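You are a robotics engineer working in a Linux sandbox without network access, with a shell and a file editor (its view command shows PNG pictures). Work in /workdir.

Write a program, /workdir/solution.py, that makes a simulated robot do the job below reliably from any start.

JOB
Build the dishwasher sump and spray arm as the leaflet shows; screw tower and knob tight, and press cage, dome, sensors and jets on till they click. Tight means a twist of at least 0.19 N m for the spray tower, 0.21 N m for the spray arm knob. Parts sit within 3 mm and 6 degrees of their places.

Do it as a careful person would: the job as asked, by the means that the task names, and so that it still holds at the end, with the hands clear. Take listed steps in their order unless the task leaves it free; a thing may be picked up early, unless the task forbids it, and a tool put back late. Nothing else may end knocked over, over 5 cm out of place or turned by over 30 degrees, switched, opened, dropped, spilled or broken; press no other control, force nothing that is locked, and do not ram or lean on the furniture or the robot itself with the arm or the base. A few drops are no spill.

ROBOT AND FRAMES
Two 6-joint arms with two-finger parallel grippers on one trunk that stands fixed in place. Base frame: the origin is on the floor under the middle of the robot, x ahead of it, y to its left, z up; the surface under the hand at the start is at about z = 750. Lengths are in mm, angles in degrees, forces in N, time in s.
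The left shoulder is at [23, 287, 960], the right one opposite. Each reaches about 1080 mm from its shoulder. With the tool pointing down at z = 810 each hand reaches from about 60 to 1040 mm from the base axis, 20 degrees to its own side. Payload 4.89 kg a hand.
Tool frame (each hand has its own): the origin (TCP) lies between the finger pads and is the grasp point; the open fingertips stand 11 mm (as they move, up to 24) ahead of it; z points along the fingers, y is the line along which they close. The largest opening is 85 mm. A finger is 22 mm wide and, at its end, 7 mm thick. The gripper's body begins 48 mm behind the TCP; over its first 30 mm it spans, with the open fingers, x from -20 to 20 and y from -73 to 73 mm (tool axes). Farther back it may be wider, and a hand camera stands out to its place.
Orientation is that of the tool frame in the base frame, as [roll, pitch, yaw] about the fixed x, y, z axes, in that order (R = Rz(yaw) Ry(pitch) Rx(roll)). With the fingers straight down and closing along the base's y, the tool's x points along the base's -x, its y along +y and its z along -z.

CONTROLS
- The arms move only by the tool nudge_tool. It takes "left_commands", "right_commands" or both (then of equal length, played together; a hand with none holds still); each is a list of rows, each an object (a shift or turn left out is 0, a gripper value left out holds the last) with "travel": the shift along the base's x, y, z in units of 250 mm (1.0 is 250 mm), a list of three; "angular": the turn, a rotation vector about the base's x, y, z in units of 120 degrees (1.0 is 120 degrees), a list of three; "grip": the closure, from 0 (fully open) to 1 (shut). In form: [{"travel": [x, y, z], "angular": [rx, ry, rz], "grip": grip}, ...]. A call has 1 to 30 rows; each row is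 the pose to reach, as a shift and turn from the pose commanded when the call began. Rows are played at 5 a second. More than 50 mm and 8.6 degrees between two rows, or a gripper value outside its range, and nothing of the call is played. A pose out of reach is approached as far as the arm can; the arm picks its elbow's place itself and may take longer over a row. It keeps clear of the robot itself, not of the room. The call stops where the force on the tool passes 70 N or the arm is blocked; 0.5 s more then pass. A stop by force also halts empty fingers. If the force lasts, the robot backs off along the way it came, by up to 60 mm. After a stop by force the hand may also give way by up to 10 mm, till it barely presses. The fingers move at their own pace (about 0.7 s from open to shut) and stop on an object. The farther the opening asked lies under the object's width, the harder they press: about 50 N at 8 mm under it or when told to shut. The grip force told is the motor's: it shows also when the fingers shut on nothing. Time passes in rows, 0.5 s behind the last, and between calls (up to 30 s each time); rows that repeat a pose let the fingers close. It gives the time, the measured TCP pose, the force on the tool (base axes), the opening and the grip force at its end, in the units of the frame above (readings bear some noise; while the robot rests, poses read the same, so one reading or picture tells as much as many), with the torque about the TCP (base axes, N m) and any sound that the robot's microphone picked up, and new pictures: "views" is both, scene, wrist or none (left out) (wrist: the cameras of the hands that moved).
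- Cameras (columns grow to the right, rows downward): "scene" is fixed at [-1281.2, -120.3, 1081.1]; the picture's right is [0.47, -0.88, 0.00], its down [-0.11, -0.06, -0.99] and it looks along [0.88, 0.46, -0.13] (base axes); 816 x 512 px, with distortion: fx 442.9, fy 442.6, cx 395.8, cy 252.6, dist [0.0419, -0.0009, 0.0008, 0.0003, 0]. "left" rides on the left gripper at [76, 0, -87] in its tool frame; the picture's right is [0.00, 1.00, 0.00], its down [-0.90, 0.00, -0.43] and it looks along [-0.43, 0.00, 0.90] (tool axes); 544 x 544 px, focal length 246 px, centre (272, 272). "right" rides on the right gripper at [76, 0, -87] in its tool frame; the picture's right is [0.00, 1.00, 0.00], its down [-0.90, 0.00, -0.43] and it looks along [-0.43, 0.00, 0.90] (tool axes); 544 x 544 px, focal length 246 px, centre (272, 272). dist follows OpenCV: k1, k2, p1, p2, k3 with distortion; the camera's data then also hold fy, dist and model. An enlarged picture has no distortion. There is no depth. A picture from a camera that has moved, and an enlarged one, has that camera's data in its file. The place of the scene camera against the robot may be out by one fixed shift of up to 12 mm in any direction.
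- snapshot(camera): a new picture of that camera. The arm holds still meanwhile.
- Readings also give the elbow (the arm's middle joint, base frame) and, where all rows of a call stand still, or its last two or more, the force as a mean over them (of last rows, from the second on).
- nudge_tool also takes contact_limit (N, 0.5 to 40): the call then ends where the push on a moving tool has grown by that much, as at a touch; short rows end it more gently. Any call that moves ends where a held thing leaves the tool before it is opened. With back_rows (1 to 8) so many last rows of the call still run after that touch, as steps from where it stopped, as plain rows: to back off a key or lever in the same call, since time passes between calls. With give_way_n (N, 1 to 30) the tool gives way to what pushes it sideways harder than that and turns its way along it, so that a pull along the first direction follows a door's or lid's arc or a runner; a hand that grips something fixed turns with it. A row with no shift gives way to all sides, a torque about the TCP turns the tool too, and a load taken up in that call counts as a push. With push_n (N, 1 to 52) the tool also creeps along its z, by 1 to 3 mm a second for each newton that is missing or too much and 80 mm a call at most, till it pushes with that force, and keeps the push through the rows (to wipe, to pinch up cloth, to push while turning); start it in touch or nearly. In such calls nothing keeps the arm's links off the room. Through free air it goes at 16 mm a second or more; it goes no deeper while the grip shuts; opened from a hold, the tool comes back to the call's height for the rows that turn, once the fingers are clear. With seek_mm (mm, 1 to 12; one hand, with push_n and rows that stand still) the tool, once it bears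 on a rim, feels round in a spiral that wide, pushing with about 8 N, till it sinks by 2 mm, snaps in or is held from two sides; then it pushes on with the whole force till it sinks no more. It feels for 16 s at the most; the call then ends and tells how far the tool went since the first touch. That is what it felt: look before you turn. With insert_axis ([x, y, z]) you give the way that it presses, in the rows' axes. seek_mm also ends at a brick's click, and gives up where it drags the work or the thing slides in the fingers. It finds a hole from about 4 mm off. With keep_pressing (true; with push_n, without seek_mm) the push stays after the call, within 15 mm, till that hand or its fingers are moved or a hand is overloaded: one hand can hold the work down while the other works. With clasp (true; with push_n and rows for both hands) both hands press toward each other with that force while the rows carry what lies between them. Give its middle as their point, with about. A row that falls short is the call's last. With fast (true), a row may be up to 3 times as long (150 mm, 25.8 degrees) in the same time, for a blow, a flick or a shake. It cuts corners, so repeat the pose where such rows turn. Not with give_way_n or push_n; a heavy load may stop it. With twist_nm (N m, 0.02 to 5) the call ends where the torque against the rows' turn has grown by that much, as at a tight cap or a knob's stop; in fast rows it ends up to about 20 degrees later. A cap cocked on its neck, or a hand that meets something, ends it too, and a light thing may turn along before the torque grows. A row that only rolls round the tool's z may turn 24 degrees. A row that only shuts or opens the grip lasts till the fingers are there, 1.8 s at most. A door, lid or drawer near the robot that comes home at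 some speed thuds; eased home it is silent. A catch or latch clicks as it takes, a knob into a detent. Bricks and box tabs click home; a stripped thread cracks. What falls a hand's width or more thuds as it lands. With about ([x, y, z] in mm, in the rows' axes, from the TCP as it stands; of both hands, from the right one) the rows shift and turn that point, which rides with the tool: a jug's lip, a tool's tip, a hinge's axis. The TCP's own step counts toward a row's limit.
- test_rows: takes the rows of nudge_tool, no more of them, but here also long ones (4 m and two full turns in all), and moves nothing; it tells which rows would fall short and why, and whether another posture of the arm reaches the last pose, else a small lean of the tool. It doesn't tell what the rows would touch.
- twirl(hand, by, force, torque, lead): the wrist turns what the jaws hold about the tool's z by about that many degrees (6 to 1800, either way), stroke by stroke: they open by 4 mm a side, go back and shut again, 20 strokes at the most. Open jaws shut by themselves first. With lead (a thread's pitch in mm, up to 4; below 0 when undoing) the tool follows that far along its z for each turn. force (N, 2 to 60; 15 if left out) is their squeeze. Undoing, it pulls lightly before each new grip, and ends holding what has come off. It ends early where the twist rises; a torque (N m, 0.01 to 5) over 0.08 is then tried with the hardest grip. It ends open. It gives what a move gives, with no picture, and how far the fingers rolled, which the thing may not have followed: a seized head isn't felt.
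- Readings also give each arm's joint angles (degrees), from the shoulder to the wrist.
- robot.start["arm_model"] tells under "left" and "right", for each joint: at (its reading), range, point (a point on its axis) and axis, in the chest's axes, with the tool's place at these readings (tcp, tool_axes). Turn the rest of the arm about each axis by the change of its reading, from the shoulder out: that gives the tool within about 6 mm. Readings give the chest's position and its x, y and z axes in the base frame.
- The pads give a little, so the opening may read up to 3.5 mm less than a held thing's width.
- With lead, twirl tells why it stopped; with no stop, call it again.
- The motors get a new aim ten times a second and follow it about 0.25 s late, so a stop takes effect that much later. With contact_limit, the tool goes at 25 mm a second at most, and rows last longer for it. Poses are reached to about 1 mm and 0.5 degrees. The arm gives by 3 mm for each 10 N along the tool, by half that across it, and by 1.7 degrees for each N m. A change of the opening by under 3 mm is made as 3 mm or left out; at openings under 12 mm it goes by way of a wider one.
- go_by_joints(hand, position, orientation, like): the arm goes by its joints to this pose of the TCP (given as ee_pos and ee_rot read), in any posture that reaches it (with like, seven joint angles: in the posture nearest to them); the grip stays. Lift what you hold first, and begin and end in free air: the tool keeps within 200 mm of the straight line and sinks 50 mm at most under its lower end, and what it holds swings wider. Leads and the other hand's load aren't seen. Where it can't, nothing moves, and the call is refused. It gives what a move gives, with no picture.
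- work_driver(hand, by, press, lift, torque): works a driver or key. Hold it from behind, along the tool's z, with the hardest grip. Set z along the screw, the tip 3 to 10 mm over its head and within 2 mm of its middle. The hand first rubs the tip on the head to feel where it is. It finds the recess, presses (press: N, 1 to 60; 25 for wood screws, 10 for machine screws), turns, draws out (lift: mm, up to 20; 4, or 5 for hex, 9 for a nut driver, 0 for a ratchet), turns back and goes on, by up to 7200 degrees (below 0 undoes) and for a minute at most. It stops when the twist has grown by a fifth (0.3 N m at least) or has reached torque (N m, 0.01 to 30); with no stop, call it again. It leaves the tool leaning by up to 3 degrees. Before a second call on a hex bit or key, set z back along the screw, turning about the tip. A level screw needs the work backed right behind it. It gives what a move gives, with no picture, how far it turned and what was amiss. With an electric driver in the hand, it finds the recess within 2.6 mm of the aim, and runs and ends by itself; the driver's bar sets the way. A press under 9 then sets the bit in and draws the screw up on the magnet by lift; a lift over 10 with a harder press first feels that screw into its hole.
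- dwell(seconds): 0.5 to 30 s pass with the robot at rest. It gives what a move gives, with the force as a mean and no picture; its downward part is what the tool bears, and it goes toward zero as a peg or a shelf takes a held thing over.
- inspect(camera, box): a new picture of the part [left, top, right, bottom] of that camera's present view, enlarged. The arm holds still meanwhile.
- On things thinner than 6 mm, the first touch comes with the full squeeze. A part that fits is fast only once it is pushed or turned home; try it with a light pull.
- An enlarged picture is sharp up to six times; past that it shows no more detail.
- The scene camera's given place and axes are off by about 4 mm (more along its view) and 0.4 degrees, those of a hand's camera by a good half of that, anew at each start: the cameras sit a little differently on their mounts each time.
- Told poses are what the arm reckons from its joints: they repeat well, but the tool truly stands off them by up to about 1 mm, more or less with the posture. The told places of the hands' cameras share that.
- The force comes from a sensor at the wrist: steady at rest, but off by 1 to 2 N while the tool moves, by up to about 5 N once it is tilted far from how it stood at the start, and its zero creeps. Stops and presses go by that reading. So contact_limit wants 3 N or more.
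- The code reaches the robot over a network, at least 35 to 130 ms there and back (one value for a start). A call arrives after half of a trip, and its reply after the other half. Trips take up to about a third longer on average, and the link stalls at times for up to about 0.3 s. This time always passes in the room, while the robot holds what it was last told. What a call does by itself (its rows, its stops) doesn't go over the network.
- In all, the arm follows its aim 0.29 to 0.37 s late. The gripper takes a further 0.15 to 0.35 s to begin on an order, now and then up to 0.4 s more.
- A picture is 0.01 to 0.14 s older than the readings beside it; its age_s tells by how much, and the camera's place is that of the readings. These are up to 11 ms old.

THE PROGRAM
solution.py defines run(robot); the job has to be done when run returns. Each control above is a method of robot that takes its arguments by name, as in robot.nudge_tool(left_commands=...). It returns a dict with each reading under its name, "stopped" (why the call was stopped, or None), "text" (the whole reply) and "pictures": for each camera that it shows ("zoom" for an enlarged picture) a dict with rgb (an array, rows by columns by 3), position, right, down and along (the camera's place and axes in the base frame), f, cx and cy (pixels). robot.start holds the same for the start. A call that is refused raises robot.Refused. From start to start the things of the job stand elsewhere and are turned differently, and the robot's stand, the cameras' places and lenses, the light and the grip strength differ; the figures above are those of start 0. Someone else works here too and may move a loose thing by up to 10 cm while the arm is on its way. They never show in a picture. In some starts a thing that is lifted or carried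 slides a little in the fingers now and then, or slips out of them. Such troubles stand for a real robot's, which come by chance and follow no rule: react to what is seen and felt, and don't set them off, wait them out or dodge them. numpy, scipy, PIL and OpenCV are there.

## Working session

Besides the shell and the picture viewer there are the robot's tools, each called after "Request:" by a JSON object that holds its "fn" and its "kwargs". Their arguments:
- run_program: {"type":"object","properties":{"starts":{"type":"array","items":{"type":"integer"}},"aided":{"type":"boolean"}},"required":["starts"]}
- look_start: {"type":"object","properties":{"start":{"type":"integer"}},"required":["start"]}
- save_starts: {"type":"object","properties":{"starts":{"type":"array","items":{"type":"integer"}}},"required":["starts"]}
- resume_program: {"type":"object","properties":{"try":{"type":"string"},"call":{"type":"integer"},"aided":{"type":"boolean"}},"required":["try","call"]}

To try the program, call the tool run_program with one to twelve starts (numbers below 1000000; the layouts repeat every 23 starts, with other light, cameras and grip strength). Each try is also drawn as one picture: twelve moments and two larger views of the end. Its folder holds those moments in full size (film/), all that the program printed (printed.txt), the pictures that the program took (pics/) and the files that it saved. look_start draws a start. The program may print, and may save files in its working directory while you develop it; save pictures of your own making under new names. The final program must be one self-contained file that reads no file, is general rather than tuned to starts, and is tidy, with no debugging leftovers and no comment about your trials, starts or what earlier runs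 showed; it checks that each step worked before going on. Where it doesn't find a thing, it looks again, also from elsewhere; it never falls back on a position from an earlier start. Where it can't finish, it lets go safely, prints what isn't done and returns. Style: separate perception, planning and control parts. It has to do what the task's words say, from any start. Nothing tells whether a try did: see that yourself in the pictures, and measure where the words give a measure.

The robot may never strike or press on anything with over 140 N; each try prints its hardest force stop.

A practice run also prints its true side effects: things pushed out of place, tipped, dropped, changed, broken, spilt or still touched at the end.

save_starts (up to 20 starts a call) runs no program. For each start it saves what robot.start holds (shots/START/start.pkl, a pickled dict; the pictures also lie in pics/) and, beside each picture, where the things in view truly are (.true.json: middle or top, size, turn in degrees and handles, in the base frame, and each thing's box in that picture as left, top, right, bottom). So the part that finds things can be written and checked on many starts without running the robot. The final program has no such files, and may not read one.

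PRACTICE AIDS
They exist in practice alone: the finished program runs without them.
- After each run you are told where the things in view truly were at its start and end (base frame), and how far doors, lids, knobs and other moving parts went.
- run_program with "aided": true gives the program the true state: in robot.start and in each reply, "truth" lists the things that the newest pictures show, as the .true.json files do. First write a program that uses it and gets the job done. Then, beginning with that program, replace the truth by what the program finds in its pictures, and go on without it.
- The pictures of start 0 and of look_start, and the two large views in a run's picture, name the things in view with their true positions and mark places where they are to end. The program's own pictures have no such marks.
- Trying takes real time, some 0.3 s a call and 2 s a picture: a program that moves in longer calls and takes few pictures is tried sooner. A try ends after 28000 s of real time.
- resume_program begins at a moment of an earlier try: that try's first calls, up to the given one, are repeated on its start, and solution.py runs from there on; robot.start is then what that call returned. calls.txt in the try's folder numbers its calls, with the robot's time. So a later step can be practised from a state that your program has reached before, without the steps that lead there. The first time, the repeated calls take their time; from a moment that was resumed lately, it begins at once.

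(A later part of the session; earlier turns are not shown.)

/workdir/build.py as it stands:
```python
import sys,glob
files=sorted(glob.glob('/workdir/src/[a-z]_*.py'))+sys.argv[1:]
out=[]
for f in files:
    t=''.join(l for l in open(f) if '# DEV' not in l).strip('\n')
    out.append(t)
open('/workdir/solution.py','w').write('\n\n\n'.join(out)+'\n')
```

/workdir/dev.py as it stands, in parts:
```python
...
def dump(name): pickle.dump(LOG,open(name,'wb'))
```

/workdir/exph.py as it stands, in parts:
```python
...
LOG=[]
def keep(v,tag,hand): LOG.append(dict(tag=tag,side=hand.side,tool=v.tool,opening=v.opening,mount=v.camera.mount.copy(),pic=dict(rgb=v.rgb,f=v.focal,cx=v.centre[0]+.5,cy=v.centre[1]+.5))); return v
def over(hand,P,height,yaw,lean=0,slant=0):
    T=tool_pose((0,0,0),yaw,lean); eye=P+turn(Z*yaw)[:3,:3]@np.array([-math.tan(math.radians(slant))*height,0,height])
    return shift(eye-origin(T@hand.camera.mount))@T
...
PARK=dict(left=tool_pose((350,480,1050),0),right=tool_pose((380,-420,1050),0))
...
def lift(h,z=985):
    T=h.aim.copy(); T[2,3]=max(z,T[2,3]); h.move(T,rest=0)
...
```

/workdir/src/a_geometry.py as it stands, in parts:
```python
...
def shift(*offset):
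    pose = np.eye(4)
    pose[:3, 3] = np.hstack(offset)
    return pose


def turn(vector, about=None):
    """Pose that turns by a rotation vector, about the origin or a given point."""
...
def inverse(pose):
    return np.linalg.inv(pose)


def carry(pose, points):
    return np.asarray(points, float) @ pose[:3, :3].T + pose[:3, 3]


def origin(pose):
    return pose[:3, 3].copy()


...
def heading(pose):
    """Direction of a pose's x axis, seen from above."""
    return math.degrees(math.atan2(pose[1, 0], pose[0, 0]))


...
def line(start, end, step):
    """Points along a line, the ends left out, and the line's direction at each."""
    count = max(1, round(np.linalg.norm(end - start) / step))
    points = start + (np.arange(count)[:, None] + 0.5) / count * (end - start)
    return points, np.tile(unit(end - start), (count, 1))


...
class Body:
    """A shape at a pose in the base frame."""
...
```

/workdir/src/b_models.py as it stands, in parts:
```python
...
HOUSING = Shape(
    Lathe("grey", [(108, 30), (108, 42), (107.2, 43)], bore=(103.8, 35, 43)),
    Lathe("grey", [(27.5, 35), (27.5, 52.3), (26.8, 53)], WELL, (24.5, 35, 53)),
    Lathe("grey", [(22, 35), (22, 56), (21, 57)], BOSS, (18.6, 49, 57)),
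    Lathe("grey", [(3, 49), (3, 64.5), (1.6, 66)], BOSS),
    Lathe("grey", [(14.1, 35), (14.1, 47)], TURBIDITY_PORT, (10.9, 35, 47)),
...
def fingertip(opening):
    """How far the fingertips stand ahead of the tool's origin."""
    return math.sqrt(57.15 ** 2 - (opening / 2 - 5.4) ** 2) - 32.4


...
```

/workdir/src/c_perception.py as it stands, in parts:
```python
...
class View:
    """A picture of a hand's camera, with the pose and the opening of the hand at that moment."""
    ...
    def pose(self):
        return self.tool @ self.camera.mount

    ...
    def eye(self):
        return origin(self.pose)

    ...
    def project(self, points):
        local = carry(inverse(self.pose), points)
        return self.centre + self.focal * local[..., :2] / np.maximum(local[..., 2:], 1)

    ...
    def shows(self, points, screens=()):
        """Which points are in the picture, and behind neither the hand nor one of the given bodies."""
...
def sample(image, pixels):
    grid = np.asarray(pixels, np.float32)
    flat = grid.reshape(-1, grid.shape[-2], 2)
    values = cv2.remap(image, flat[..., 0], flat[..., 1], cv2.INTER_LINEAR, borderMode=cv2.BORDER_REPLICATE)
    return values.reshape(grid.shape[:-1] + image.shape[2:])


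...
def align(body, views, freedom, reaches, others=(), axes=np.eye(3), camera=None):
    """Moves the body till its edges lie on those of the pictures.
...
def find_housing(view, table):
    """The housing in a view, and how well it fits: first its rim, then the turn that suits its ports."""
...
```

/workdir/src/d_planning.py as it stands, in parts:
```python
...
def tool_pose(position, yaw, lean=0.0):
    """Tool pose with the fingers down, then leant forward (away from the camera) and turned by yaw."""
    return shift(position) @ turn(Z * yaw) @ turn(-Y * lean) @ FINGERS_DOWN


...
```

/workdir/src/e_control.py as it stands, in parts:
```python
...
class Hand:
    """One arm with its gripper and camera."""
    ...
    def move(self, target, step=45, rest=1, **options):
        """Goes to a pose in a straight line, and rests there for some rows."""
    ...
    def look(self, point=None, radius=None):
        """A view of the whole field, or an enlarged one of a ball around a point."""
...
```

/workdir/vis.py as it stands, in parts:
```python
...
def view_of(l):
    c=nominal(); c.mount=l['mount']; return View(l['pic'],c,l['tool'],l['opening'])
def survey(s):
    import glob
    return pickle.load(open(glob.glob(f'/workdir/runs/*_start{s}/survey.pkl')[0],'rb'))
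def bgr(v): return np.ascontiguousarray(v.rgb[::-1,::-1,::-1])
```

View /workdir/tmp/a.png

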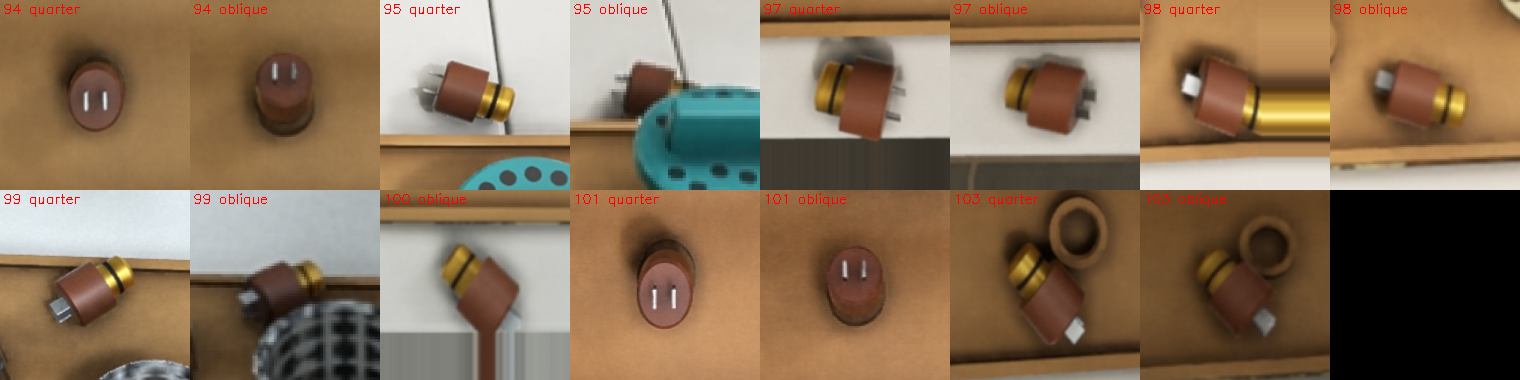

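```bash
cd /workdir
cat > t9.py <<'E'
from vis import *
def rect(v,H,xs,ys,z=0,s=1.0):
    gx,gy=np.meshgrid(np.arange(*xs,s),np.arange(ys[1],ys[0],-s))
    P=carry(H,np.dstack([gx,gy,np.full_like(gx,z)])); px=v.project(P).astype(np.float32)
    return cv2.remap(v.rgb,px[...,0],px[...,1],cv2.INTER_LINEAR)[...,::-1].copy()
ims=[]
for s in range(92,104):
    D=survey(s); l=[l for l in D['log'] if l['tag']=='tray' and l['side']=='left'][0]
    im=rect(view_of(l),D['H']['left'],(-450.,-330.),(-200.,220.))
    im=np.clip((im.astype(float)/np.percentile(im,95))**2*255,0,255).astype(np.uint8)
    for x in(-420,-400,-380): cv2.line(im,(x+450,0),(x+450,12),(0,0,255),1); cv2.line(im,(x+450,408),(x+450,420),(0,0,255),1)
    cv2.putText(im,f"{heading(D['H']['left']):.1f}",(60,30),0,.45,(255,0,0)); ims.append(im)
cv2.imwrite('tmp/a.png',np.hstack(ims))
E
python3 t9.py
```

```text
(no output)
```

View /workdir/tmp/a.png

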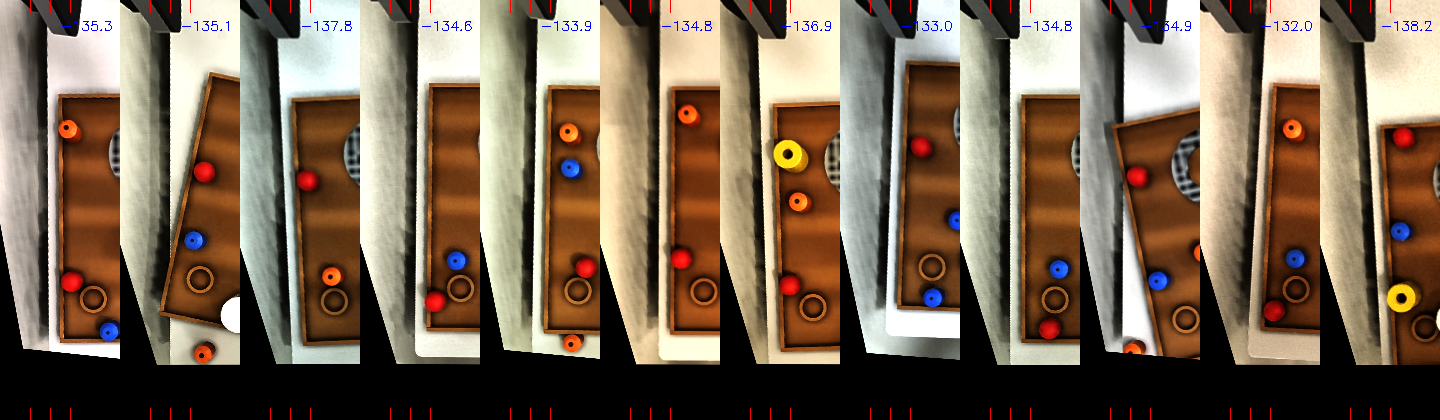

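```bash
cd /workdir; cat > exp9.py <<'E'
def probe(h,H,P,yaw,lean,d,tag):
    T=tool_pose(carry(H.pose,P),yaw,lean)@shift(0,0,-fingertip(0)); V=T.copy(); V[2,3]=1000
    h.move(V,opening=0); h.move(T); r=h.move(shift(d)@T,step=8,rest=0,contact_limit=4)
    tip=carry(h.pose,(-11,0,fingertip(0))); print(tag,'tip base',tip.round(),'h',carry(inverse(H.pose),tip).round(),'x+y',round((tip[0]+tip[1])*.7071),'x-y',round((tip[0]-tip[1])*.7071),bool(r['stopped']))
    h.move(T); h.move(V,opening=85)
def run(robot):
    L,R=Hand(robot,'left'),Hand(robot,'right')
    sc,H0=max((find_housing(View(robot.start['pictures'][h.side],h.camera,h.pose,85),750) for h in (L,R)),key=lambda p:p[0])
    out=dict(truth=robot.start['truth'],H={})
    for h,o,side in((R,L,1),(L,R,-1)):
        o.move(PARK[o.side]); H=Body(HOUSING,H0.pose.copy()); c=origin(H.pose)+Z*50; y0=heading(H.pose)+90; vs=[]
        for yaw,ht,lean,slant in((125,200,-10,0),(35,190,15,35),(-55,200,-10,0),(0,300,0,-10)):
            h.move(over(h,c,ht,y0+yaw,lean,slant),rest=2); vs.append(keep(h.look(c,115),'cal',h))
        align(H,vs,(10,10,5,0,0,5),(8,6,5,4,3,2,2,1.5,1,1,0.7,0.5,0.5),camera=h.camera); out['H'][h.side]=H.pose
        keep(h.look(),'wide',h)
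        P=carry(H.pose,(side*260,0,0)); h.move(over(h,P,360,y0,0,5),rest=2); keep(h.look(P,205),'tray',h); keep(h.look(),'traywide',h)
        for dx in(-90,90):
            for dy in(-90,90): keep(h.look(carry(H.pose,(side*260+dx,dy,0)),110),'quarter',h)
        t=[t for t in out['truth'] if t['name']=='heat sensor']
        if side==1 and t:
            P=np.array(t[0]['centre'],float)
            h.move(over(h,P,170,y0,0,0),rest=2); keep(h.look(P,45),'close',h)
            h.move(over(h,P,140,y0+60,0,30),rest=2); keep(h.look(P,45),'close',h); lift(h)
        if side==1:
            probe(h,H,(0,150,70),-45,40,np.array([90.,-90,0]),'leaf'); probe(h,H,(0,170,190),-45,40,np.array([110.,-110,0]),'leaf')
        else: probe(h,H,(-370,-50,110),45,50,np.array([110.,110,0]),'wall')
        for l in LOG:
            if l['side']==h.side: l['mount']=h.camera.mount.copy()
    out['log']=LOG; pickle.dump(out,open('survey.pkl','wb'))
E
python3 build.py exph.py exp9.py
```

```text
(no output)
```

Request:
{"fn": "run_program", "kwargs": {"starts": [104,105,106,107,108,109,110,111,112,113,114], "aided": true}}

```text
start 104: the program ran to its end; ended at 91 s after 54 calls; force stops 0; side effects: none; picture: runs/019_start104/film.png
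truly, at the start (base frame, mm): sump housing middle [572.0, 28.0, 784.0], turned -135.0 degrees; check ball middle [699.0, 177.0, 767.0], turned 102.0 degrees; overfill float middle [690.0, 235.0, 768.0], turned -135.0 degrees; sump screen middle [805.0, 151.0, 765.0], turned -45.0 degrees; diverter disc middle [371.0, -78.0, 768.0], turned 111.0 degrees; fine filter middle [424.0, -217.0, 775.0], turned -32.0 degrees; coarse filter middle [294.0, -208.0, 782.0], turned 66.0 degrees; arm bearing ring middle [421.0, -130.0, 762.0], turned -135.0 degrees; lower spray arm middle [693.0, -102.0, 761.0], turned -135.0 degrees; ball cage middle [733.0, 277.0, 770.0], turned -135.0 degrees; float dome middle [646.0, 191.0, 775.0], turned -135.0 degrees; turbidity sensor middle [309.0, -108.0, 773.0], turned -142.0 degrees; heat sensor middle [395.0, -355.0, 759.0], turned -75.0 degrees; spray tower middle [503.0, -161.0, 797.0], turned -135.0 degrees; spray arm knob middle [363.0, -188.0, 766.0], turned -135.0 degrees; blue spray jet middle [905.0, 213.0, 765.0], turned 173.0 degrees
truly, at the end (base frame, mm): sump housing middle [572.0, 28.0, 784.0], turned -135.0 degrees; check ball middle [699.0, 177.0, 767.0], turned 102.0 degrees; overfill float middle [690.0, 235.0, 768.0], turned -135.0 degrees; sump screen middle [805.0, 151.0, 765.0], turned -45.0 degrees; diverter disc middle [371.0, -78.0, 768.0], turned 111.0 degrees; fine filter middle [424.0, -217.0, 775.0], turned -32.0 degrees; coarse filter middle [294.0, -208.0, 782.0], turned 66.0 degrees; arm bearing ring middle [421.0, -130.0, 762.0], turned -135.0 degrees; lower spray arm middle [693.0, -102.0, 761.0], turned -135.0 degrees; ball cage middle [733.0, 277.0, 770.0], turned -135.0 degrees; float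 dome middle [646.0, 191.0, 775.0], turned -135.0 degrees; turbidity sensor middle [309.0, -108.0, 773.0], turned -142.0 degrees; heat sensor middle [395.0, -355.0, 759.0], turned -75.0 degrees; spray tower middle [503.0, -161.0, 797.0], turned -135.0 degrees; spray arm knob middle [363.0, -188.0, 766.0], turned -135.0 degrees; blue spray jet middle [905.0, 213.0, 765.0], turned 173.0 degrees
leaf tip base [ 760. -160.  827.] h [  1. 266.  77.] x+y 424 x-y 651 True
leaf tip base [ 809. -207.  947.] h [  0. 334. 197.] x+y 425 x-y 719 False
wall tip base [837. 366. 869.] h [-427.  -50.  118.] x+y 850 x-y 333 True

start 105: the program ran to its end; ended at 90 s after 54 calls; force stops 0; side effects: none; picture: runs/019_start105/film.png
truly, at the start (base frame, mm): sump housing middle [614.0, 111.0, 784.0], turned -136.0 degrees; check ball middle [817.0, 441.0, 767.0], turned -139.0 degrees; overfill float middle [726.0, 341.0, 768.0], turned -135.0 degrees; sump screen middle [840.0, 257.0, 765.0], turned -45.0 degrees; diverter disc middle [320.0, -65.0, 769.0], turned -135.0 degrees; fine filter middle [481.0, -113.0, 775.0], turned -135.0 degrees; coarse filter middle [423.0, -171.0, 782.0], turned -135.0 degrees; arm bearing ring middle [457.0, -24.0, 762.0], turned -135.0 degrees; lower spray arm middle [722.0, 1.0, 761.0], turned -136.0 degrees; ball cage middle [768.0, 383.0, 770.0], turned -135.0 degrees; float dome middle [682.0, 297.0, 775.0], turned -135.0 degrees; turbidity sensor middle [430.0, 51.0, 773.0], turned -135.0 degrees; heat sensor middle [409.0, 12.0, 767.0], turned 174.0 degrees; spray tower middle [539.0, -55.0, 797.0], turned -135.0 degrees; spray arm knob middle [395.0, -62.0, 766.0], turned -69.0 degrees; blue spray jet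 middle [841.0, 374.0, 765.0], turned -135.0 degrees
truly, at the end (base frame, mm): sump housing middle [614.0, 111.0, 784.0], turned -136.0 degrees; check ball middle [817.0, 441.0, 767.0], turned -139.0 degrees; overfill float middle [726.0, 341.0, 768.0], turned -135.0 degrees; sump screen middle [840.0, 257.0, 765.0], turned -45.0 degrees; diverter disc middle [320.0, -65.0, 769.0], turned -135.0 degrees; fine filter middle [481.0, -113.0, 775.0], turned -135.0 degrees; coarse filter middle [423.0, -171.0, 782.0], turned -135.0 degrees; arm bearing ring middle [457.0, -24.0, 762.0], turned -135.0 degrees; lower spray arm middle [722.0, 1.0, 761.0], turned -136.0 degrees; ball cage middle [768.0, 383.0, 770.0], turned -135.0 degrees; float dome middle [682.0, 297.0, 775.0], turned -135.0 degrees; turbidity sensor middle [430.0, 51.0, 773.0], turned -135.0 degrees; heat sensor middle [409.0, 12.0, 767.0], turned 174.0 degrees; spray tower middle [539.0, -55.0, 797.0], turned -135.0 degrees; spray arm knob middle [395.0, -62.0, 766.0], turned -69.0 degrees; blue spray jet middle [841.0, 374.0, 765.0], turned -135.0 degrees
leaf tip base [786. -65. 828.] h [ -2. 247.  77.] x+y 509 x-y 601 True
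leaf tip base [ 847. -126.  947.] h [ -3. 333. 197.] x+y 509 x-y 688 False
wall tip base [893. 451. 869.] h [-437.  -51.  118.] x+y 950 x-y 312 True

start 106: the program ran to its end; ended at 93 s after 54 calls; force stops 0; side effects: none; picture: runs/019_start106/film.png
truly, at the start (base frame, mm): sump housing middle [637.0, 99.0, 784.0], turned -133.0 degrees; check ball middle [846.0, 310.0, 767.0], turned 106.0 degrees; overfill float middle [761.0, 305.0, 768.0], turned -135.0 degrees; sump screen middle [875.0, 222.0, 765.0], turned -45.0 degrees; diverter disc middle [341.0, -116.0, 769.0], turned 0.0 degrees; fine filter middle [516.0, -149.0, 775.0], turned -135.0 degrees; coarse filter middle [458.0, -207.0, 782.0], turned -135.0 degrees; arm bearing ring middle [492.0, -60.0, 762.0], turned -135.0 degrees; lower spray arm middle [764.0, -31.0, 761.0], turned -135.0 degrees; ball cage middle [803.0, 348.0, 770.0], turned -135.0 degrees; float dome middle [717.0, 261.0, 775.0], turned -135.0 degrees; turbidity sensor middle [349.0, -14.0, 765.0], turned 64.0 degrees; heat sensor middle [410.0, -74.0, 767.0], turned -112.0 degrees; spray tower middle [574.0, -91.0, 797.0], turned -135.0 degrees; spray arm knob middle [414.0, -154.0, 766.0], turned 137.0 degrees; blue spray jet middle [872.0, 363.0, 765.0], turned -152.0 degrees
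truly, at the end (base frame, mm): sump housing middle [637.0, 99.0, 784.0], turned -133.0 degrees; check ball middle [846.0, 310.0, 767.0], turned 106.0 degrees; overfill float middle [761.0, 305.0, 768.0], turned -135.0 degrees; sump screen middle [875.0, 222.0, 765.0], turned -45.0 degrees; diverter disc middle [341.0, -116.0, 769.0], turned 0.0 degrees; fine filter middle [516.0, -149.0, 775.0], turned -135.0 degrees; coarse filter middle [458.0, -207.0, 782.0], turned -135.0 degrees; arm bearing ring middle [492.0, -60.0, 762.0], turned -135.0 degrees; lower spray arm middle [764.0, -31.0, 761.0], turned -135.0 degrees; ball cage middle [803.0, 348.0, 770.0], turned -135.0 degrees; float dome middle [717.0, 261.0, 775.0], turned -135.0 degrees; turbidity sensor middle [349.0, -14.0, 765.0], turned 64.0 degrees; heat sensor middle [410.0, -74.0, 767.0], turned -112.0 degrees; spray tower middle [574.0, -91.0, 797.0], turned -135.0 degrees; spray arm knob middle [414.0, -154.0, 766.0], turned 137.0 degrees; blue spray jet middle [872.0, 363.0, 765.0], turned -152.0 degrees
leaf tip base [840. -96. 829.] h [  5. 281.  78.] x+y 526 x-y 662 True
leaf tip base [ 878. -133.  947.] h [  6. 334. 196.] x+y 527 x-y 715 False
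wall tip base [898. 445. 868.] h [-431.  -48.  118.] x+y 950 x-y 320 True

start 107: the program ran to its end; ended at 87 s after 54 calls; force stops 0; side effects: none; picture: runs/019_start107/film.png
truly, at the start (base frame, mm): sump housing middle [649.0, 154.0, 784.0], turned -135.0 degrees; check ball middle [843.0, 458.0, 767.0], turned -135.0 degrees; overfill float middle [761.0, 376.0, 768.0], turned -135.0 degrees; sump screen middle [875.0, 293.0, 765.0], turned -45.0 degrees; diverter disc middle [332.0, -28.0, 769.0], turned -166.0 degrees; fine filter middle [516.0, -78.0, 775.0], turned -135.0 degrees; coarse filter middle [458.0, -136.0, 782.0], turned -135.0 degrees; arm bearing ring middle [414.0, 1.0, 762.0], turned 18.0 degrees; lower spray arm middle [764.0, 39.0, 761.0], turned -135.0 degrees; ball cage middle [815.0, 427.0, 770.0], turned 133.0 degrees; float dome middle [717.0, 332.0, 775.0], turned -135.0 degrees; turbidity sensor middle [465.0, 86.0, 773.0], turned -135.0 degrees; heat sensor middle [435.0, 49.0, 767.0], turned -165.0 degrees; spray tower middle [574.0, -20.0, 797.0], turned -135.0 degrees; spray arm knob middle [457.0, -40.0, 766.0], turned -122.0 degrees; blue spray jet middle [914.0, 409.0, 765.0], turned 172.0 degrees
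truly, at the end (base frame, mm): sump housing middle [649.0, 154.0, 784.0], turned -135.0 degrees; check ball middle [843.0, 458.0, 767.0], turned -135.0 degrees; overfill float middle [761.0, 376.0, 768.0], turned -135.0 degrees; sump screen middle [875.0, 293.0, 765.0], turned -45.0 degrees; diverter disc middle [332.0, -28.0, 769.0], turned -166.0 degrees; fine filter middle [516.0, -78.0, 775.0], turned -135.0 degrees; coarse filter middle [458.0, -136.0, 782.0], turned -135.0 degrees; arm bearing ring middle [414.0, 1.0, 762.0], turned 18.0 degrees; lower spray arm middle [764.0, 39.0, 761.0], turned -135.0 degrees; ball cage middle [815.0, 427.0, 770.0], turned 133.0 degrees; float dome middle [717.0, 332.0, 775.0], turned -135.0 degrees; turbidity sensor middle [465.0, 86.0, 773.0], turned -135.0 degrees; heat sensor middle [435.0, 49.0, 767.0], turned -165.0 degrees; spray tower middle [574.0, -20.0, 797.0], turned -135.0 degrees; spray arm knob middle [457.0, -40.0, 766.0], turned -122.0 degrees; blue spray jet middle [914.0, 409.0, 765.0], turned 172.0 degrees
leaf tip base [827. -25. 827.] h [  0. 252.  77.] x+y 568 x-y 602 True
leaf tip base [885. -82. 948.] h [  0. 334. 198.] x+y 568 x-y 684 False
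wall tip base [920. 495. 868.] h [-432.  -51.  119.] x+y 1000 x-y 301 True

start 108: the program ran to its end; ended at 90 s after 54 calls; force stops 0; side effects: none; picture: runs/019_start108/film.png
truly, at the start (base frame, mm): sump housing middle [574.0, 87.0, 784.0], turned -134.0 degrees; check ball middle [773.0, 411.0, 767.0], turned -55.0 degrees; overfill float middle [685.0, 321.0, 768.0], turned 85.0 degrees; sump screen middle [805.0, 222.0, 765.0], turned -45.0 degrees; diverter disc middle [311.0, -71.0, 768.0], turned -124.0 degrees; fine filter middle [439.0, -143.0, 775.0], turned -136.0 degrees; coarse filter middle [378.0, -214.0, 782.0], turned -177.0 degrees; arm bearing ring middle [417.0, -53.0, 762.0], turned -136.0 degrees; lower spray arm middle [727.0, 2.0, 761.0], turned -135.0 degrees; ball cage middle [733.0, 348.0, 770.0], turned -135.0 degrees; float dome middle [646.0, 261.0, 775.0], turned -135.0 degrees; turbidity sensor middle [347.0, 4.0, 773.0], turned 172.0 degrees; heat sensor middle [266.0, -110.0, 767.0], turned -97.0 degrees; spray tower middle [498.0, -86.0, 797.0], turned -136.0 degrees; spray arm knob middle [381.0, -88.0, 766.0], turned -134.0 degrees; blue spray jet middle [813.0, 329.0, 765.0], turned 17.0 degrees
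truly, at the end (base frame, mm): sump housing middle [574.0, 87.0, 784.0], turned -134.0 degrees; check ball middle [773.0, 411.0, 767.0], turned -55.0 degrees; overfill float middle [685.0, 321.0, 768.0], turned 85.0 degrees; sump screen middle [805.0, 222.0, 765.0], turned -45.0 degrees; diverter disc middle [311.0, -71.0, 768.0], turned -124.0 degrees; fine filter middle [439.0, -143.0, 775.0], turned -136.0 degrees; coarse filter middle [378.0, -214.0, 782.0], turned -177.0 degrees; arm bearing ring middle [417.0, -53.0, 762.0], turned -136.0 degrees; lower spray arm middle [727.0, 2.0, 761.0], turned -135.0 degrees; ball cage middle [733.0, 348.0, 770.0], turned -135.0 degrees; float dome middle [646.0, 261.0, 775.0], turned -135.0 degrees; turbidity sensor middle [347.0, 4.0, 773.0], turned 172.0 degrees; heat sensor middle [266.0, -110.0, 767.0], turned -97.0 degrees; spray tower middle [498.0, -86.0, 797.0], turned -136.0 degrees; spray arm knob middle [381.0, -88.0, 766.0], turned -134.0 degrees; blue spray jet middle [813.0, 329.0, 765.0], turned 17.0 degrees
leaf tip base [761. -96. 827.] h [  1. 262.  78.] x+y 471 x-y 606 True
leaf tip base [ 812. -146.  947.] h [  3. 333. 197.] x+y 470 x-y 677 False
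wall tip base [840. 433. 869.] h [-434.  -49.  119.] x+y 900 x-y 288 True

start 109: the program ran to its end; ended at 89 s after 54 calls; force stops 0; side effects: none; picture: runs/019_start109/film.png
truly, at the start (base frame, mm): sump housing middle [684.0, -14.0, 784.0], turned -132.0 degrees; check ball middle [878.0, 281.0, 767.0], turned -135.0 degrees; overfill float middle [796.0, 199.0, 768.0], turned -135.0 degrees; sump screen middle [911.0, 116.0, 765.0], turned -45.0 degrees; diverter disc middle [390.0, -207.0, 769.0], turned -135.0 degrees; fine filter middle [551.0, -255.0, 775.0], turned -135.0 degrees; coarse filter middle [493.0, -313.0, 782.0], turned -135.0 degrees; arm bearing ring middle [456.0, -179.0, 762.0], turned -127.0 degrees; lower spray arm middle [799.0, -137.0, 761.0], turned -135.0 degrees; ball cage middle [839.0, 242.0, 770.0], turned -135.0 degrees; float dome middle [752.0, 155.0, 775.0], turned -135.0 degrees; turbidity sensor middle [472.0, -111.0, 773.0], turned -176.0 degrees; heat sensor middle [331.0, -183.0, 759.0], turned 120.0 degrees; spray tower middle [609.0, -197.0, 797.0], turned -135.0 degrees; spray arm knob middle [439.0, -248.0, 766.0], turned -60.0 degrees; blue spray jet middle [928.0, 242.0, 765.0], turned 118.0 degrees
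truly, at the end (base frame, mm): sump housing middle [684.0, -14.0, 784.0], turned -132.0 degrees; check ball middle [878.0, 281.0, 767.0], turned -135.0 degrees; overfill float middle [796.0, 199.0, 768.0], turned -135.0 degrees; sump screen middle [911.0, 116.0, 765.0], turned -45.0 degrees; diverter disc middle [390.0, -207.0, 769.0], turned -135.0 degrees; fine filter middle [551.0, -255.0, 775.0], turned -135.0 degrees; coarse filter middle [493.0, -313.0, 782.0], turned -135.0 degrees; arm bearing ring middle [456.0, -179.0, 762.0], turned -127.0 degrees; lower spray arm middle [799.0, -137.0, 761.0], turned -135.0 degrees; ball cage middle [839.0, 242.0, 770.0], turned -135.0 degrees; float dome middle [752.0, 155.0, 775.0], turned -135.0 degrees; turbidity sensor middle [472.0, -111.0, 773.0], turned -176.0 degrees; heat sensor middle [331.0, -183.0, 759.0], turned 120.0 degrees; spray tower middle [609.0, -197.0, 797.0], turned -135.0 degrees; spray arm knob middle [439.0, -248.0, 766.0], turned -60.0 degrees; blue spray jet middle [928.0, 242.0, 765.0], turned 118.0 degrees
leaf tip base [ 873. -193.  829.] h [  5. 260.  77.] x+y 481 x-y 754 True
leaf tip base [ 925. -244.  948.] h [  8. 333. 197.] x+y 481 x-y 827 False
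wall tip base [930. 343. 855.] h [-430.  -59.  104.] x+y 900 x-y 415 True

start 110: the program ran to its end; ended at 90 s after 54 calls; force stops 0; side effects: none; picture: runs/019_start110/film.png
truly, at the start (base frame, mm): sump housing middle [587.0, 89.0, 784.0], turned -135.0 degrees; check ball middle [854.0, 317.0, 767.0], turned -49.0 degrees; overfill float middle [690.0, 305.0, 768.0], turned -135.0 degrees; sump screen middle [805.0, 222.0, 765.0], turned -45.0 degrees; diverter disc middle [282.0, -107.0, 769.0], turned -96.0 degrees; fine filter middle [455.0, -151.0, 775.0], turned -167.0 degrees; coarse filter middle [389.0, -199.0, 782.0], turned -137.0 degrees; arm bearing ring middle [412.0, -41.0, 762.0], turned -82.0 degrees; lower spray arm middle [693.0, -31.0, 761.0], turned -135.0 degrees; ball cage middle [733.0, 348.0, 770.0], turned -135.0 degrees; float dome middle [646.0, 261.0, 775.0], turned -135.0 degrees; turbidity sensor middle [403.0, 22.0, 773.0], turned -137.0 degrees; heat sensor middle [299.0, -7.0, 759.0], turned 109.0 degrees; spray tower middle [508.0, -87.0, 797.0], turned -137.0 degrees; spray arm knob middle [384.0, -113.0, 766.0], turned 23.0 degrees; blue spray jet middle [784.0, 356.0, 765.0], turned -8.0 degrees
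truly, at the end (base frame, mm): sump housing middle [587.0, 89.0, 784.0], turned -135.0 degrees; check ball middle [854.0, 317.0, 767.0], turned -49.0 degrees; overfill float middle [690.0, 305.0, 768.0], turned -135.0 degrees; sump screen middle [805.0, 222.0, 765.0], turned -45.0 degrees; diverter disc middle [282.0, -107.0, 769.0], turned -96.0 degrees; fine filter middle [455.0, -151.0, 775.0], turned -167.0 degrees; coarse filter middle [389.0, -199.0, 782.0], turned -137.0 degrees; arm bearing ring middle [412.0, -41.0, 762.0], turned -82.0 degrees; lower spray arm middle [693.0, -31.0, 761.0], turned -135.0 degrees; ball cage middle [733.0, 348.0, 770.0], turned -135.0 degrees; float dome middle [646.0, 261.0, 775.0], turned -135.0 degrees; heat sensor middle [299.0, -7.0, 759.0], turned 109.0 degrees; spray tower middle [508.0, -87.0, 797.0], turned -137.0 degrees; spray arm knob middle [384.0, -113.0, 766.0], turned 23.0 degrees; blue spray jet middle [784.0, 356.0, 765.0], turned -8.0 degrees; blue spray jet middle [729.0, 262.0, 765.0], turned -135.0 degrees
leaf tip base [771. -95. 828.] h [  0. 260.  77.] x+y 478 x-y 612 True
leaf tip base [ 823. -146.  948.] h [  1. 333. 197.] x+y 479 x-y 686 False
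wall tip base [849. 425. 869.] h [-423.  -49.  118.] x+y 901 x-y 300 True

start 111: the program ran to its end; ended at 91 s after 54 calls; force stops 0; side effects: none; picture: runs/019_start111/film.png
truly, at the start (base frame, mm): sump housing middle [614.0, 48.0, 784.0], turned -135.0 degrees; check ball middle [808.0, 352.0, 767.0], turned -135.0 degrees; overfill float middle [757.0, 247.0, 768.0], turned -27.0 degrees; sump screen middle [840.0, 187.0, 765.0], turned -45.0 degrees; diverter disc middle [339.0, -109.0, 768.0], turned 163.0 degrees; fine filter middle [489.0, -178.0, 775.0], turned 117.0 degrees; coarse filter middle [399.0, -245.0, 782.0], turned -57.0 degrees; arm bearing ring middle [457.0, -95.0, 762.0], turned -135.0 degrees; lower spray arm middle [728.0, -67.0, 761.0], turned -135.0 degrees; ball cage middle [768.0, 312.0, 770.0], turned -135.0 degrees; float dome middle [682.0, 226.0, 775.0], turned -135.0 degrees; turbidity sensor middle [430.0, -20.0, 773.0], turned -135.0 degrees; heat sensor middle [415.0, -59.0, 767.0], turned -5.0 degrees; spray tower middle [539.0, -126.0, 797.0], turned -135.0 degrees; spray arm knob middle [399.0, -153.0, 766.0], turned -135.0 degrees; blue spray jet middle [731.0, 348.0, 757.0], turned 130.0 degrees
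truly, at the end (base frame, mm): sump housing middle [614.0, 48.0, 784.0], turned -135.0 degrees; check ball middle [808.0, 352.0, 767.0], turned -135.0 degrees; overfill float middle [757.0, 247.0, 768.0], turned -27.0 degrees; sump screen middle [840.0, 187.0, 765.0], turned -45.0 degrees; diverter disc middle [339.0, -109.0, 768.0], turned 163.0 degrees; fine filter middle [489.0, -178.0, 775.0], turned 117.0 degrees; coarse filter middle [399.0, -245.0, 782.0], turned -57.0 degrees; arm bearing ring middle [457.0, -95.0, 762.0], turned -135.0 degrees; lower spray arm middle [728.0, -67.0, 761.0], turned -135.0 degrees; ball cage middle [768.0, 312.0, 770.0], turned -135.0 degrees; float dome middle [682.0, 226.0, 775.0], turned -135.0 degrees; turbidity sensor middle [430.0, -20.0, 773.0], turned -135.0 degrees; heat sensor middle [415.0, -59.0, 767.0], turned -5.0 degrees; spray tower middle [539.0, -126.0, 797.0], turned -135.0 degrees; spray arm knob middle [399.0, -153.0, 766.0], turned -135.0 degrees; blue spray jet middle [731.0, 348.0, 757.0], turned 130.0 degrees
leaf tip base [ 797. -135.  827.] h [ -0. 259.  77.] x+y 468 x-y 659 True
leaf tip base [ 850. -188.  946.] h [ -0. 333. 197.] x+y 468 x-y 734 False
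wall tip base [885. 388. 868.] h [-432.  -51.  118.] x+y 900 x-y 351 True

start 112: the program ran to its end; ended at 79 s after 49 calls; force stops 0; side effects: none; picture: runs/019_start112/film.png
truly, at the start (base frame, mm): sump housing middle [614.0, 48.0, 784.0], turned -135.0 degrees; check ball middle [830.0, 348.0, 767.0], turned -49.0 degrees; overfill float middle [726.0, 270.0, 768.0], turned -135.0 degrees; sump screen middle [840.0, 187.0, 765.0], turned -45.0 degrees; fine filter middle [481.0, -184.0, 775.0], turned -135.0 degrees; coarse filter middle [423.0, -242.0, 782.0], turned -135.0 degrees; arm bearing ring middle [457.0, -95.0, 762.0], turned -135.0 degrees; lower spray arm middle [747.0, -52.0, 761.0], turned -135.0 degrees; ball cage middle [768.0, 312.0, 770.0], turned -135.0 degrees; float dome middle [682.0, 226.0, 775.0], turned -135.0 degrees; turbidity sensor middle [390.0, -65.0, 773.0], turned -143.0 degrees; spray tower middle [539.0, -126.0, 797.0], turned -135.0 degrees; spray arm knob middle [375.0, -183.0, 766.0], turned -144.0 degrees; blue spray jet middle [731.0, 350.0, 757.0], turned -131.0 degrees; blue spray jet middle [775.0, 247.0, 765.0], turned 115.0 degrees; orange spray jet middle [733.0, 177.0, 765.0], turned -64.0 degrees
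truly, at the end (base frame, mm): sump housing middle [614.0, 48.0, 784.0], turned -135.0 degrees; check ball middle [830.0, 348.0, 767.0], turned -49.0 degrees; overfill float middle [726.0, 270.0, 768.0], turned -135.0 degrees; sump screen middle [840.0, 187.0, 765.0], turned -45.0 degrees; diverter disc middle [320.0, -136.0, 769.0], turned -135.0 degrees; fine filter middle [481.0, -184.0, 775.0], turned -135.0 degrees; coarse filter middle [423.0, -242.0, 782.0], turned -135.0 degrees; arm bearing ring middle [457.0, -95.0, 762.0], turned -135.0 degrees; lower spray arm middle [747.0, -52.0, 761.0], turned -135.0 degrees; ball cage middle [768.0, 312.0, 770.0], turned -135.0 degrees; float dome middle [682.0, 226.0, 775.0], turned -135.0 degrees; turbidity sensor middle [390.0, -65.0, 773.0], turned -143.0 degrees; heat sensor middle [320.0, -211.0, 763.0], turned -144.0 degrees; spray tower middle [539.0, -126.0, 797.0], turned -135.0 degrees; spray arm knob middle [375.0, -183.0, 766.0], turned -144.0 degrees; blue spray jet middle [731.0, 350.0, 757.0], turned -131.0 degrees
leaf tip base [ 790. -128.  827.] h [ -1. 249.  76.] x+y 468 x-y 649 True
leaf tip base [ 849. -188.  949.] h [ -0. 333. 199.] x+y 467 x-y 733 False
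wall tip base [884. 390. 868.] h [-433.  -50.  118.] x+y 901 x-y 350 True

start 113: the program ran to its end; ended at 89 s after 54 calls; force stops 0; side effects: none; picture: runs/019_start113/film.png
truly, at the start (base frame, mm): sump housing middle [634.0, -39.0, 784.0], turned -135.0 degrees; check ball middle [943.0, 171.0, 767.0], turned 63.0 degrees; overfill float middle [761.0, 164.0, 768.0], turned -135.0 degrees; sump screen middle [875.0, 81.0, 765.0], turned -45.0 degrees; diverter disc middle [354.0, -215.0, 769.0], turned 172.0 degrees; fine filter middle [516.0, -290.0, 775.0], turned -135.0 degrees; coarse filter middle [458.0, -348.0, 782.0], turned -135.0 degrees; arm bearing ring middle [500.0, -211.0, 762.0], turned 38.0 degrees; lower spray arm middle [763.0, -176.0, 761.0], turned -134.0 degrees; ball cage middle [803.0, 206.0, 770.0], turned -135.0 degrees; float dome middle [728.0, 133.0, 775.0], turned 45.0 degrees; turbidity sensor middle [451.0, -139.0, 773.0], turned 25.0 degrees; heat sensor middle [404.0, -165.0, 767.0], turned -88.0 degrees; spray tower middle [574.0, -232.0, 797.0], turned -135.0 degrees; spray arm knob middle [412.0, -265.0, 766.0], turned -175.0 degrees; blue spray jet middle [881.0, 271.0, 757.0], turned -169.0 degrees
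truly, at the end (base frame, mm): sump housing middle [634.0, -39.0, 784.0], turned -135.0 degrees; check ball middle [943.0, 171.0, 767.0], turned 63.0 degrees; overfill float middle [761.0, 164.0, 768.0], turned -135.0 degrees; sump screen middle [875.0, 81.0, 765.0], turned -45.0 degrees; diverter disc middle [354.0, -215.0, 769.0], turned 172.0 degrees; fine filter middle [516.0, -290.0, 775.0], turned -135.0 degrees; coarse filter middle [458.0, -348.0, 782.0], turned -135.0 degrees; arm bearing ring middle [500.0, -211.0, 762.0], turned 38.0 degrees; lower spray arm middle [763.0, -176.0, 761.0], turned -134.0 degrees; ball cage middle [803.0, 206.0, 770.0], turned -135.0 degrees; float dome middle [728.0, 133.0, 775.0], turned 45.0 degrees; turbidity sensor middle [451.0, -139.0, 773.0], turned 25.0 degrees; heat sensor middle [404.0, -165.0, 767.0], turned -88.0 degrees; spray tower middle [574.0, -232.0, 797.0], turned -135.0 degrees; spray arm knob middle [412.0, -265.0, 766.0], turned -175.0 degrees; blue spray jet middle [881.0, 271.0, 757.0], turned -169.0 degrees
leaf tip base [ 837. -241.  827.] h [  1. 285.  77.] x+y 422 x-y 762 False
leaf tip base [ 872. -276.  947.] h [  1. 334. 197.] x+y 422 x-y 811 False
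wall tip base [900. 302. 869.] h [-430.  -49.  118.] x+y 851 x-y 423 True

start 114: the program ran to its end; ended at 87 s after 54 calls; force stops 0; side effects: none; picture: runs/019_start114/film.png
truly, at the start (base frame, mm): sump housing middle [644.0, -47.0, 784.0], turned -134.0 degrees; check ball middle [847.0, 154.0, 767.0], turned 30.0 degrees; overfill float middle [902.0, 202.0, 768.0], turned 130.0 degrees; sump screen middle [875.0, 81.0, 765.0], turned -45.0 degrees; diverter disc middle [339.0, -240.0, 769.0], turned -176.0 degrees; fine filter middle [519.0, -277.0, 775.0], turned -133.0 degrees; coarse filter middle [431.0, -332.0, 782.0], turned -115.0 degrees; arm bearing ring middle [492.0, -189.0, 762.0], turned -133.0 degrees; lower spray arm middle [764.0, -173.0, 761.0], turned -135.0 degrees; ball cage middle [808.0, 191.0, 770.0], turned -17.0 degrees; float dome middle [736.0, 117.0, 775.0], turned -77.0 degrees; turbidity sensor middle [463.0, -115.0, 773.0], turned -133.0 degrees; heat sensor middle [408.0, -173.0, 770.0], turned -133.0 degrees; spray tower middle [575.0, -217.0, 797.0], turned -133.0 degrees; spray arm knob middle [436.0, -248.0, 766.0], turned -133.0 degrees; blue spray jet middle [874.0, 233.0, 765.0], turned -140.0 degrees
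truly, at the end (base frame, mm): sump housing middle [644.0, -47.0, 784.0], turned -134.0 degrees; check ball middle [847.0, 154.0, 767.0], turned 30.0 degrees; overfill float middle [902.0, 202.0, 768.0], turned 130.0 degrees; sump screen middle [875.0, 81.0, 765.0], turned -45.0 degrees; diverter disc middle [339.0, -240.0, 769.0], turned -176.0 degrees; fine filter middle [519.0, -277.0, 775.0], turned -133.0 degrees; coarse filter middle [431.0, -332.0, 782.0], turned -115.0 degrees; arm bearing ring middle [492.0, -189.0, 762.0], turned -133.0 degrees; lower spray arm middle [764.0, -173.0, 761.0], turned -135.0 degrees; ball cage middle [808.0, 191.0, 770.0], turned -17.0 degrees; float dome middle [736.0, 117.0, 775.0], turned -77.0 degrees; turbidity sensor middle [463.0, -115.0, 773.0], turned -133.0 degrees; heat sensor middle [408.0, -173.0, 770.0], turned -133.0 degrees; spray tower middle [575.0, -217.0, 797.0], turned -133.0 degrees; spray arm knob middle [436.0, -248.0, 766.0], turned -133.0 degrees; blue spray jet middle [874.0, 233.0, 765.0], turned -140.0 degrees
leaf tip base [ 836. -237.  828.] h [  1. 270.  77.] x+y 423 x-y 759 True
leaf tip base [ 881. -283.  948.] h [  2. 334. 197.] x+y 423 x-y 823 False
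wall tip base [909. 295. 868.] h [-430.  -50.  118.] x+y 851 x-y 434 True
```

```bash
cd /workdir
cat > t9.py <<'E'
from vis import *
def rect(v,H,xs,ys,z=0,s=1.0):
    gx,gy=np.meshgrid(np.arange(*xs,s),np.arange(ys[1],ys[0],-s))
    P=carry(H,np.dstack([gx,gy,np.full_like(gx,z)])); px=v.project(P).astype(np.float32)
    return cv2.remap(v.rgb,px[...,0],px[...,1],cv2.INTER_LINEAR)[...,::-1].copy()
ims=[]
for s in (104,105,107,112,113,109):
    D=survey(s); l=[l for l in D['log'] if l['tag']=='wide' and l['side']=='left'][0]
    im=rect(view_of(l),D['H']['left'],(-250.,250.),(90.,330.))
    for y in(150,200,250,300): cv2.line(im,(0,330-y),(15,330-y),(0,0,255),1); cv2.putText(im,str(y),(16,334-y),0,.4,(0,0,255))
    ims.append(im)
D=survey(105); l=[l for l in D['log'] if l['tag']=='traywide']
side=[bgr(view_of(x)) for x in l]+[bgr(view_of([l for l in D['log'] if l['tag']=='cal'][0]))]
cv2.imwrite('tmp/a.png',np.vstack([np.hstack(ims[:3]),np.hstack(ims[3:]),np.hstack([cv2.resize(x,(500,500)) for x in side])]))
E
python3 t9.py
```

```text
(no output)
```

View /workdir/tmp/a.png

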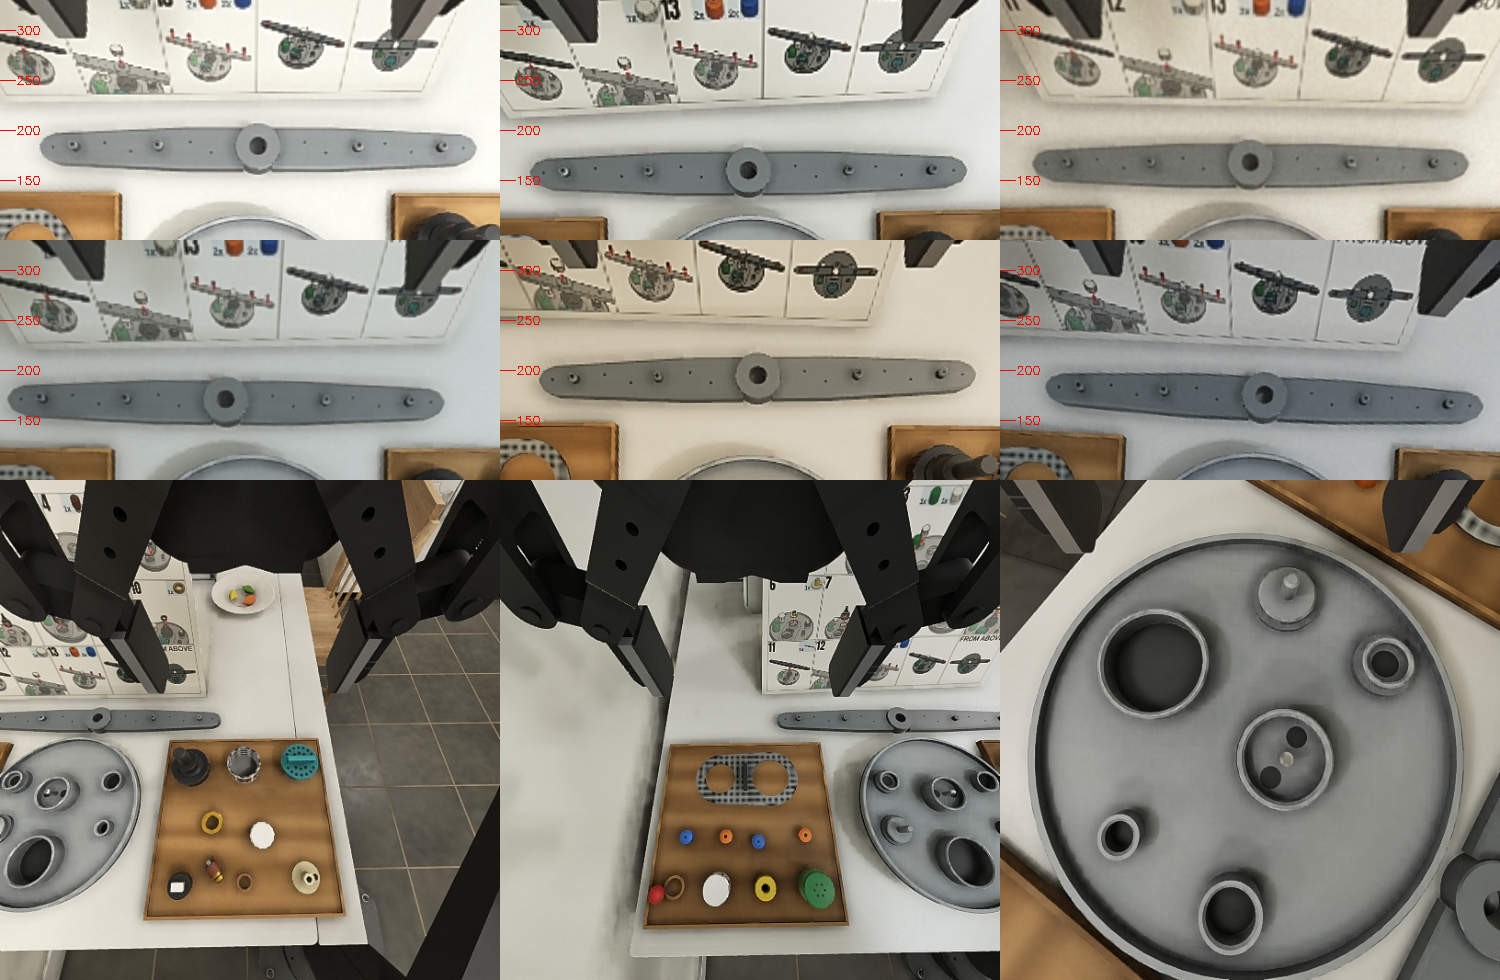

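```bash
cd /workdir; cat > t10.py <<'E'
from vis import *
from scipy.optimize import minimize
for s,y0 in ((104,228),(105,221),(107,222),(112,225),(113,247),(109,226)):
    D=survey(s); H=D['H']['left']
    V=[view_of(l) for l in D['log'] if l['tag'] in('wide','traywide')]
    G=[cv2.GaussianBlur(v.lab[...,0],(0,0),1)-cv2.GaussianBlur(v.lab[...,0],(0,0),5) for v in V]
    u,w=np.meshgrid(np.arange(-200,110,2.),np.arange(10,200,2.))
    def sc(p):
        y,a,yaw=p; P=carry(H@shift(0,y,0)@turn(Z*yaw),np.dstack([u,w*math.sin(math.radians(a)),w*math.cos(math.radians(a))])).reshape(-1,3)
        S=[(sample(g,v.project(P).reshape(*u.shape,2)).ravel(),v.shows(P)) for g,v in zip(G,V)]; t=0
        for i,j in((0,1),(2,3)):
            m=S[i][1]&S[j][1]
            if m.sum()>200: t+=np.corrcoef(S[i][0][m],S[j][0][m])[0,1]
        return -t/2
    best=min(((sc((y0+dy,a,yw)),(y0+dy,a,yw)) for dy in(-6,0,6) for a in range(0,60,4) for yw in(-3,0,3)))
    r=minimize(sc,best[1],method='Nelder-Mead',options=dict(initial_simplex=np.array(best[1])+np.vstack([np.zeros(3),np.eye(3)*2]),xatol=.2)); print(s,r.x,round(-r.fun,2))
E
python3 t10.py
```

```text
104 [214.47  35.21   0.94] 0.87
105 [231.98  12.24   2.69] 0.72
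107 [220.95  27.46  -1.05] 0.73
112 [228.8   16.37   0.53] 0.73
113 [243.93  23.64  -0.66] 0.94
109 [205.47  30.9   -6.26] 0.82
```

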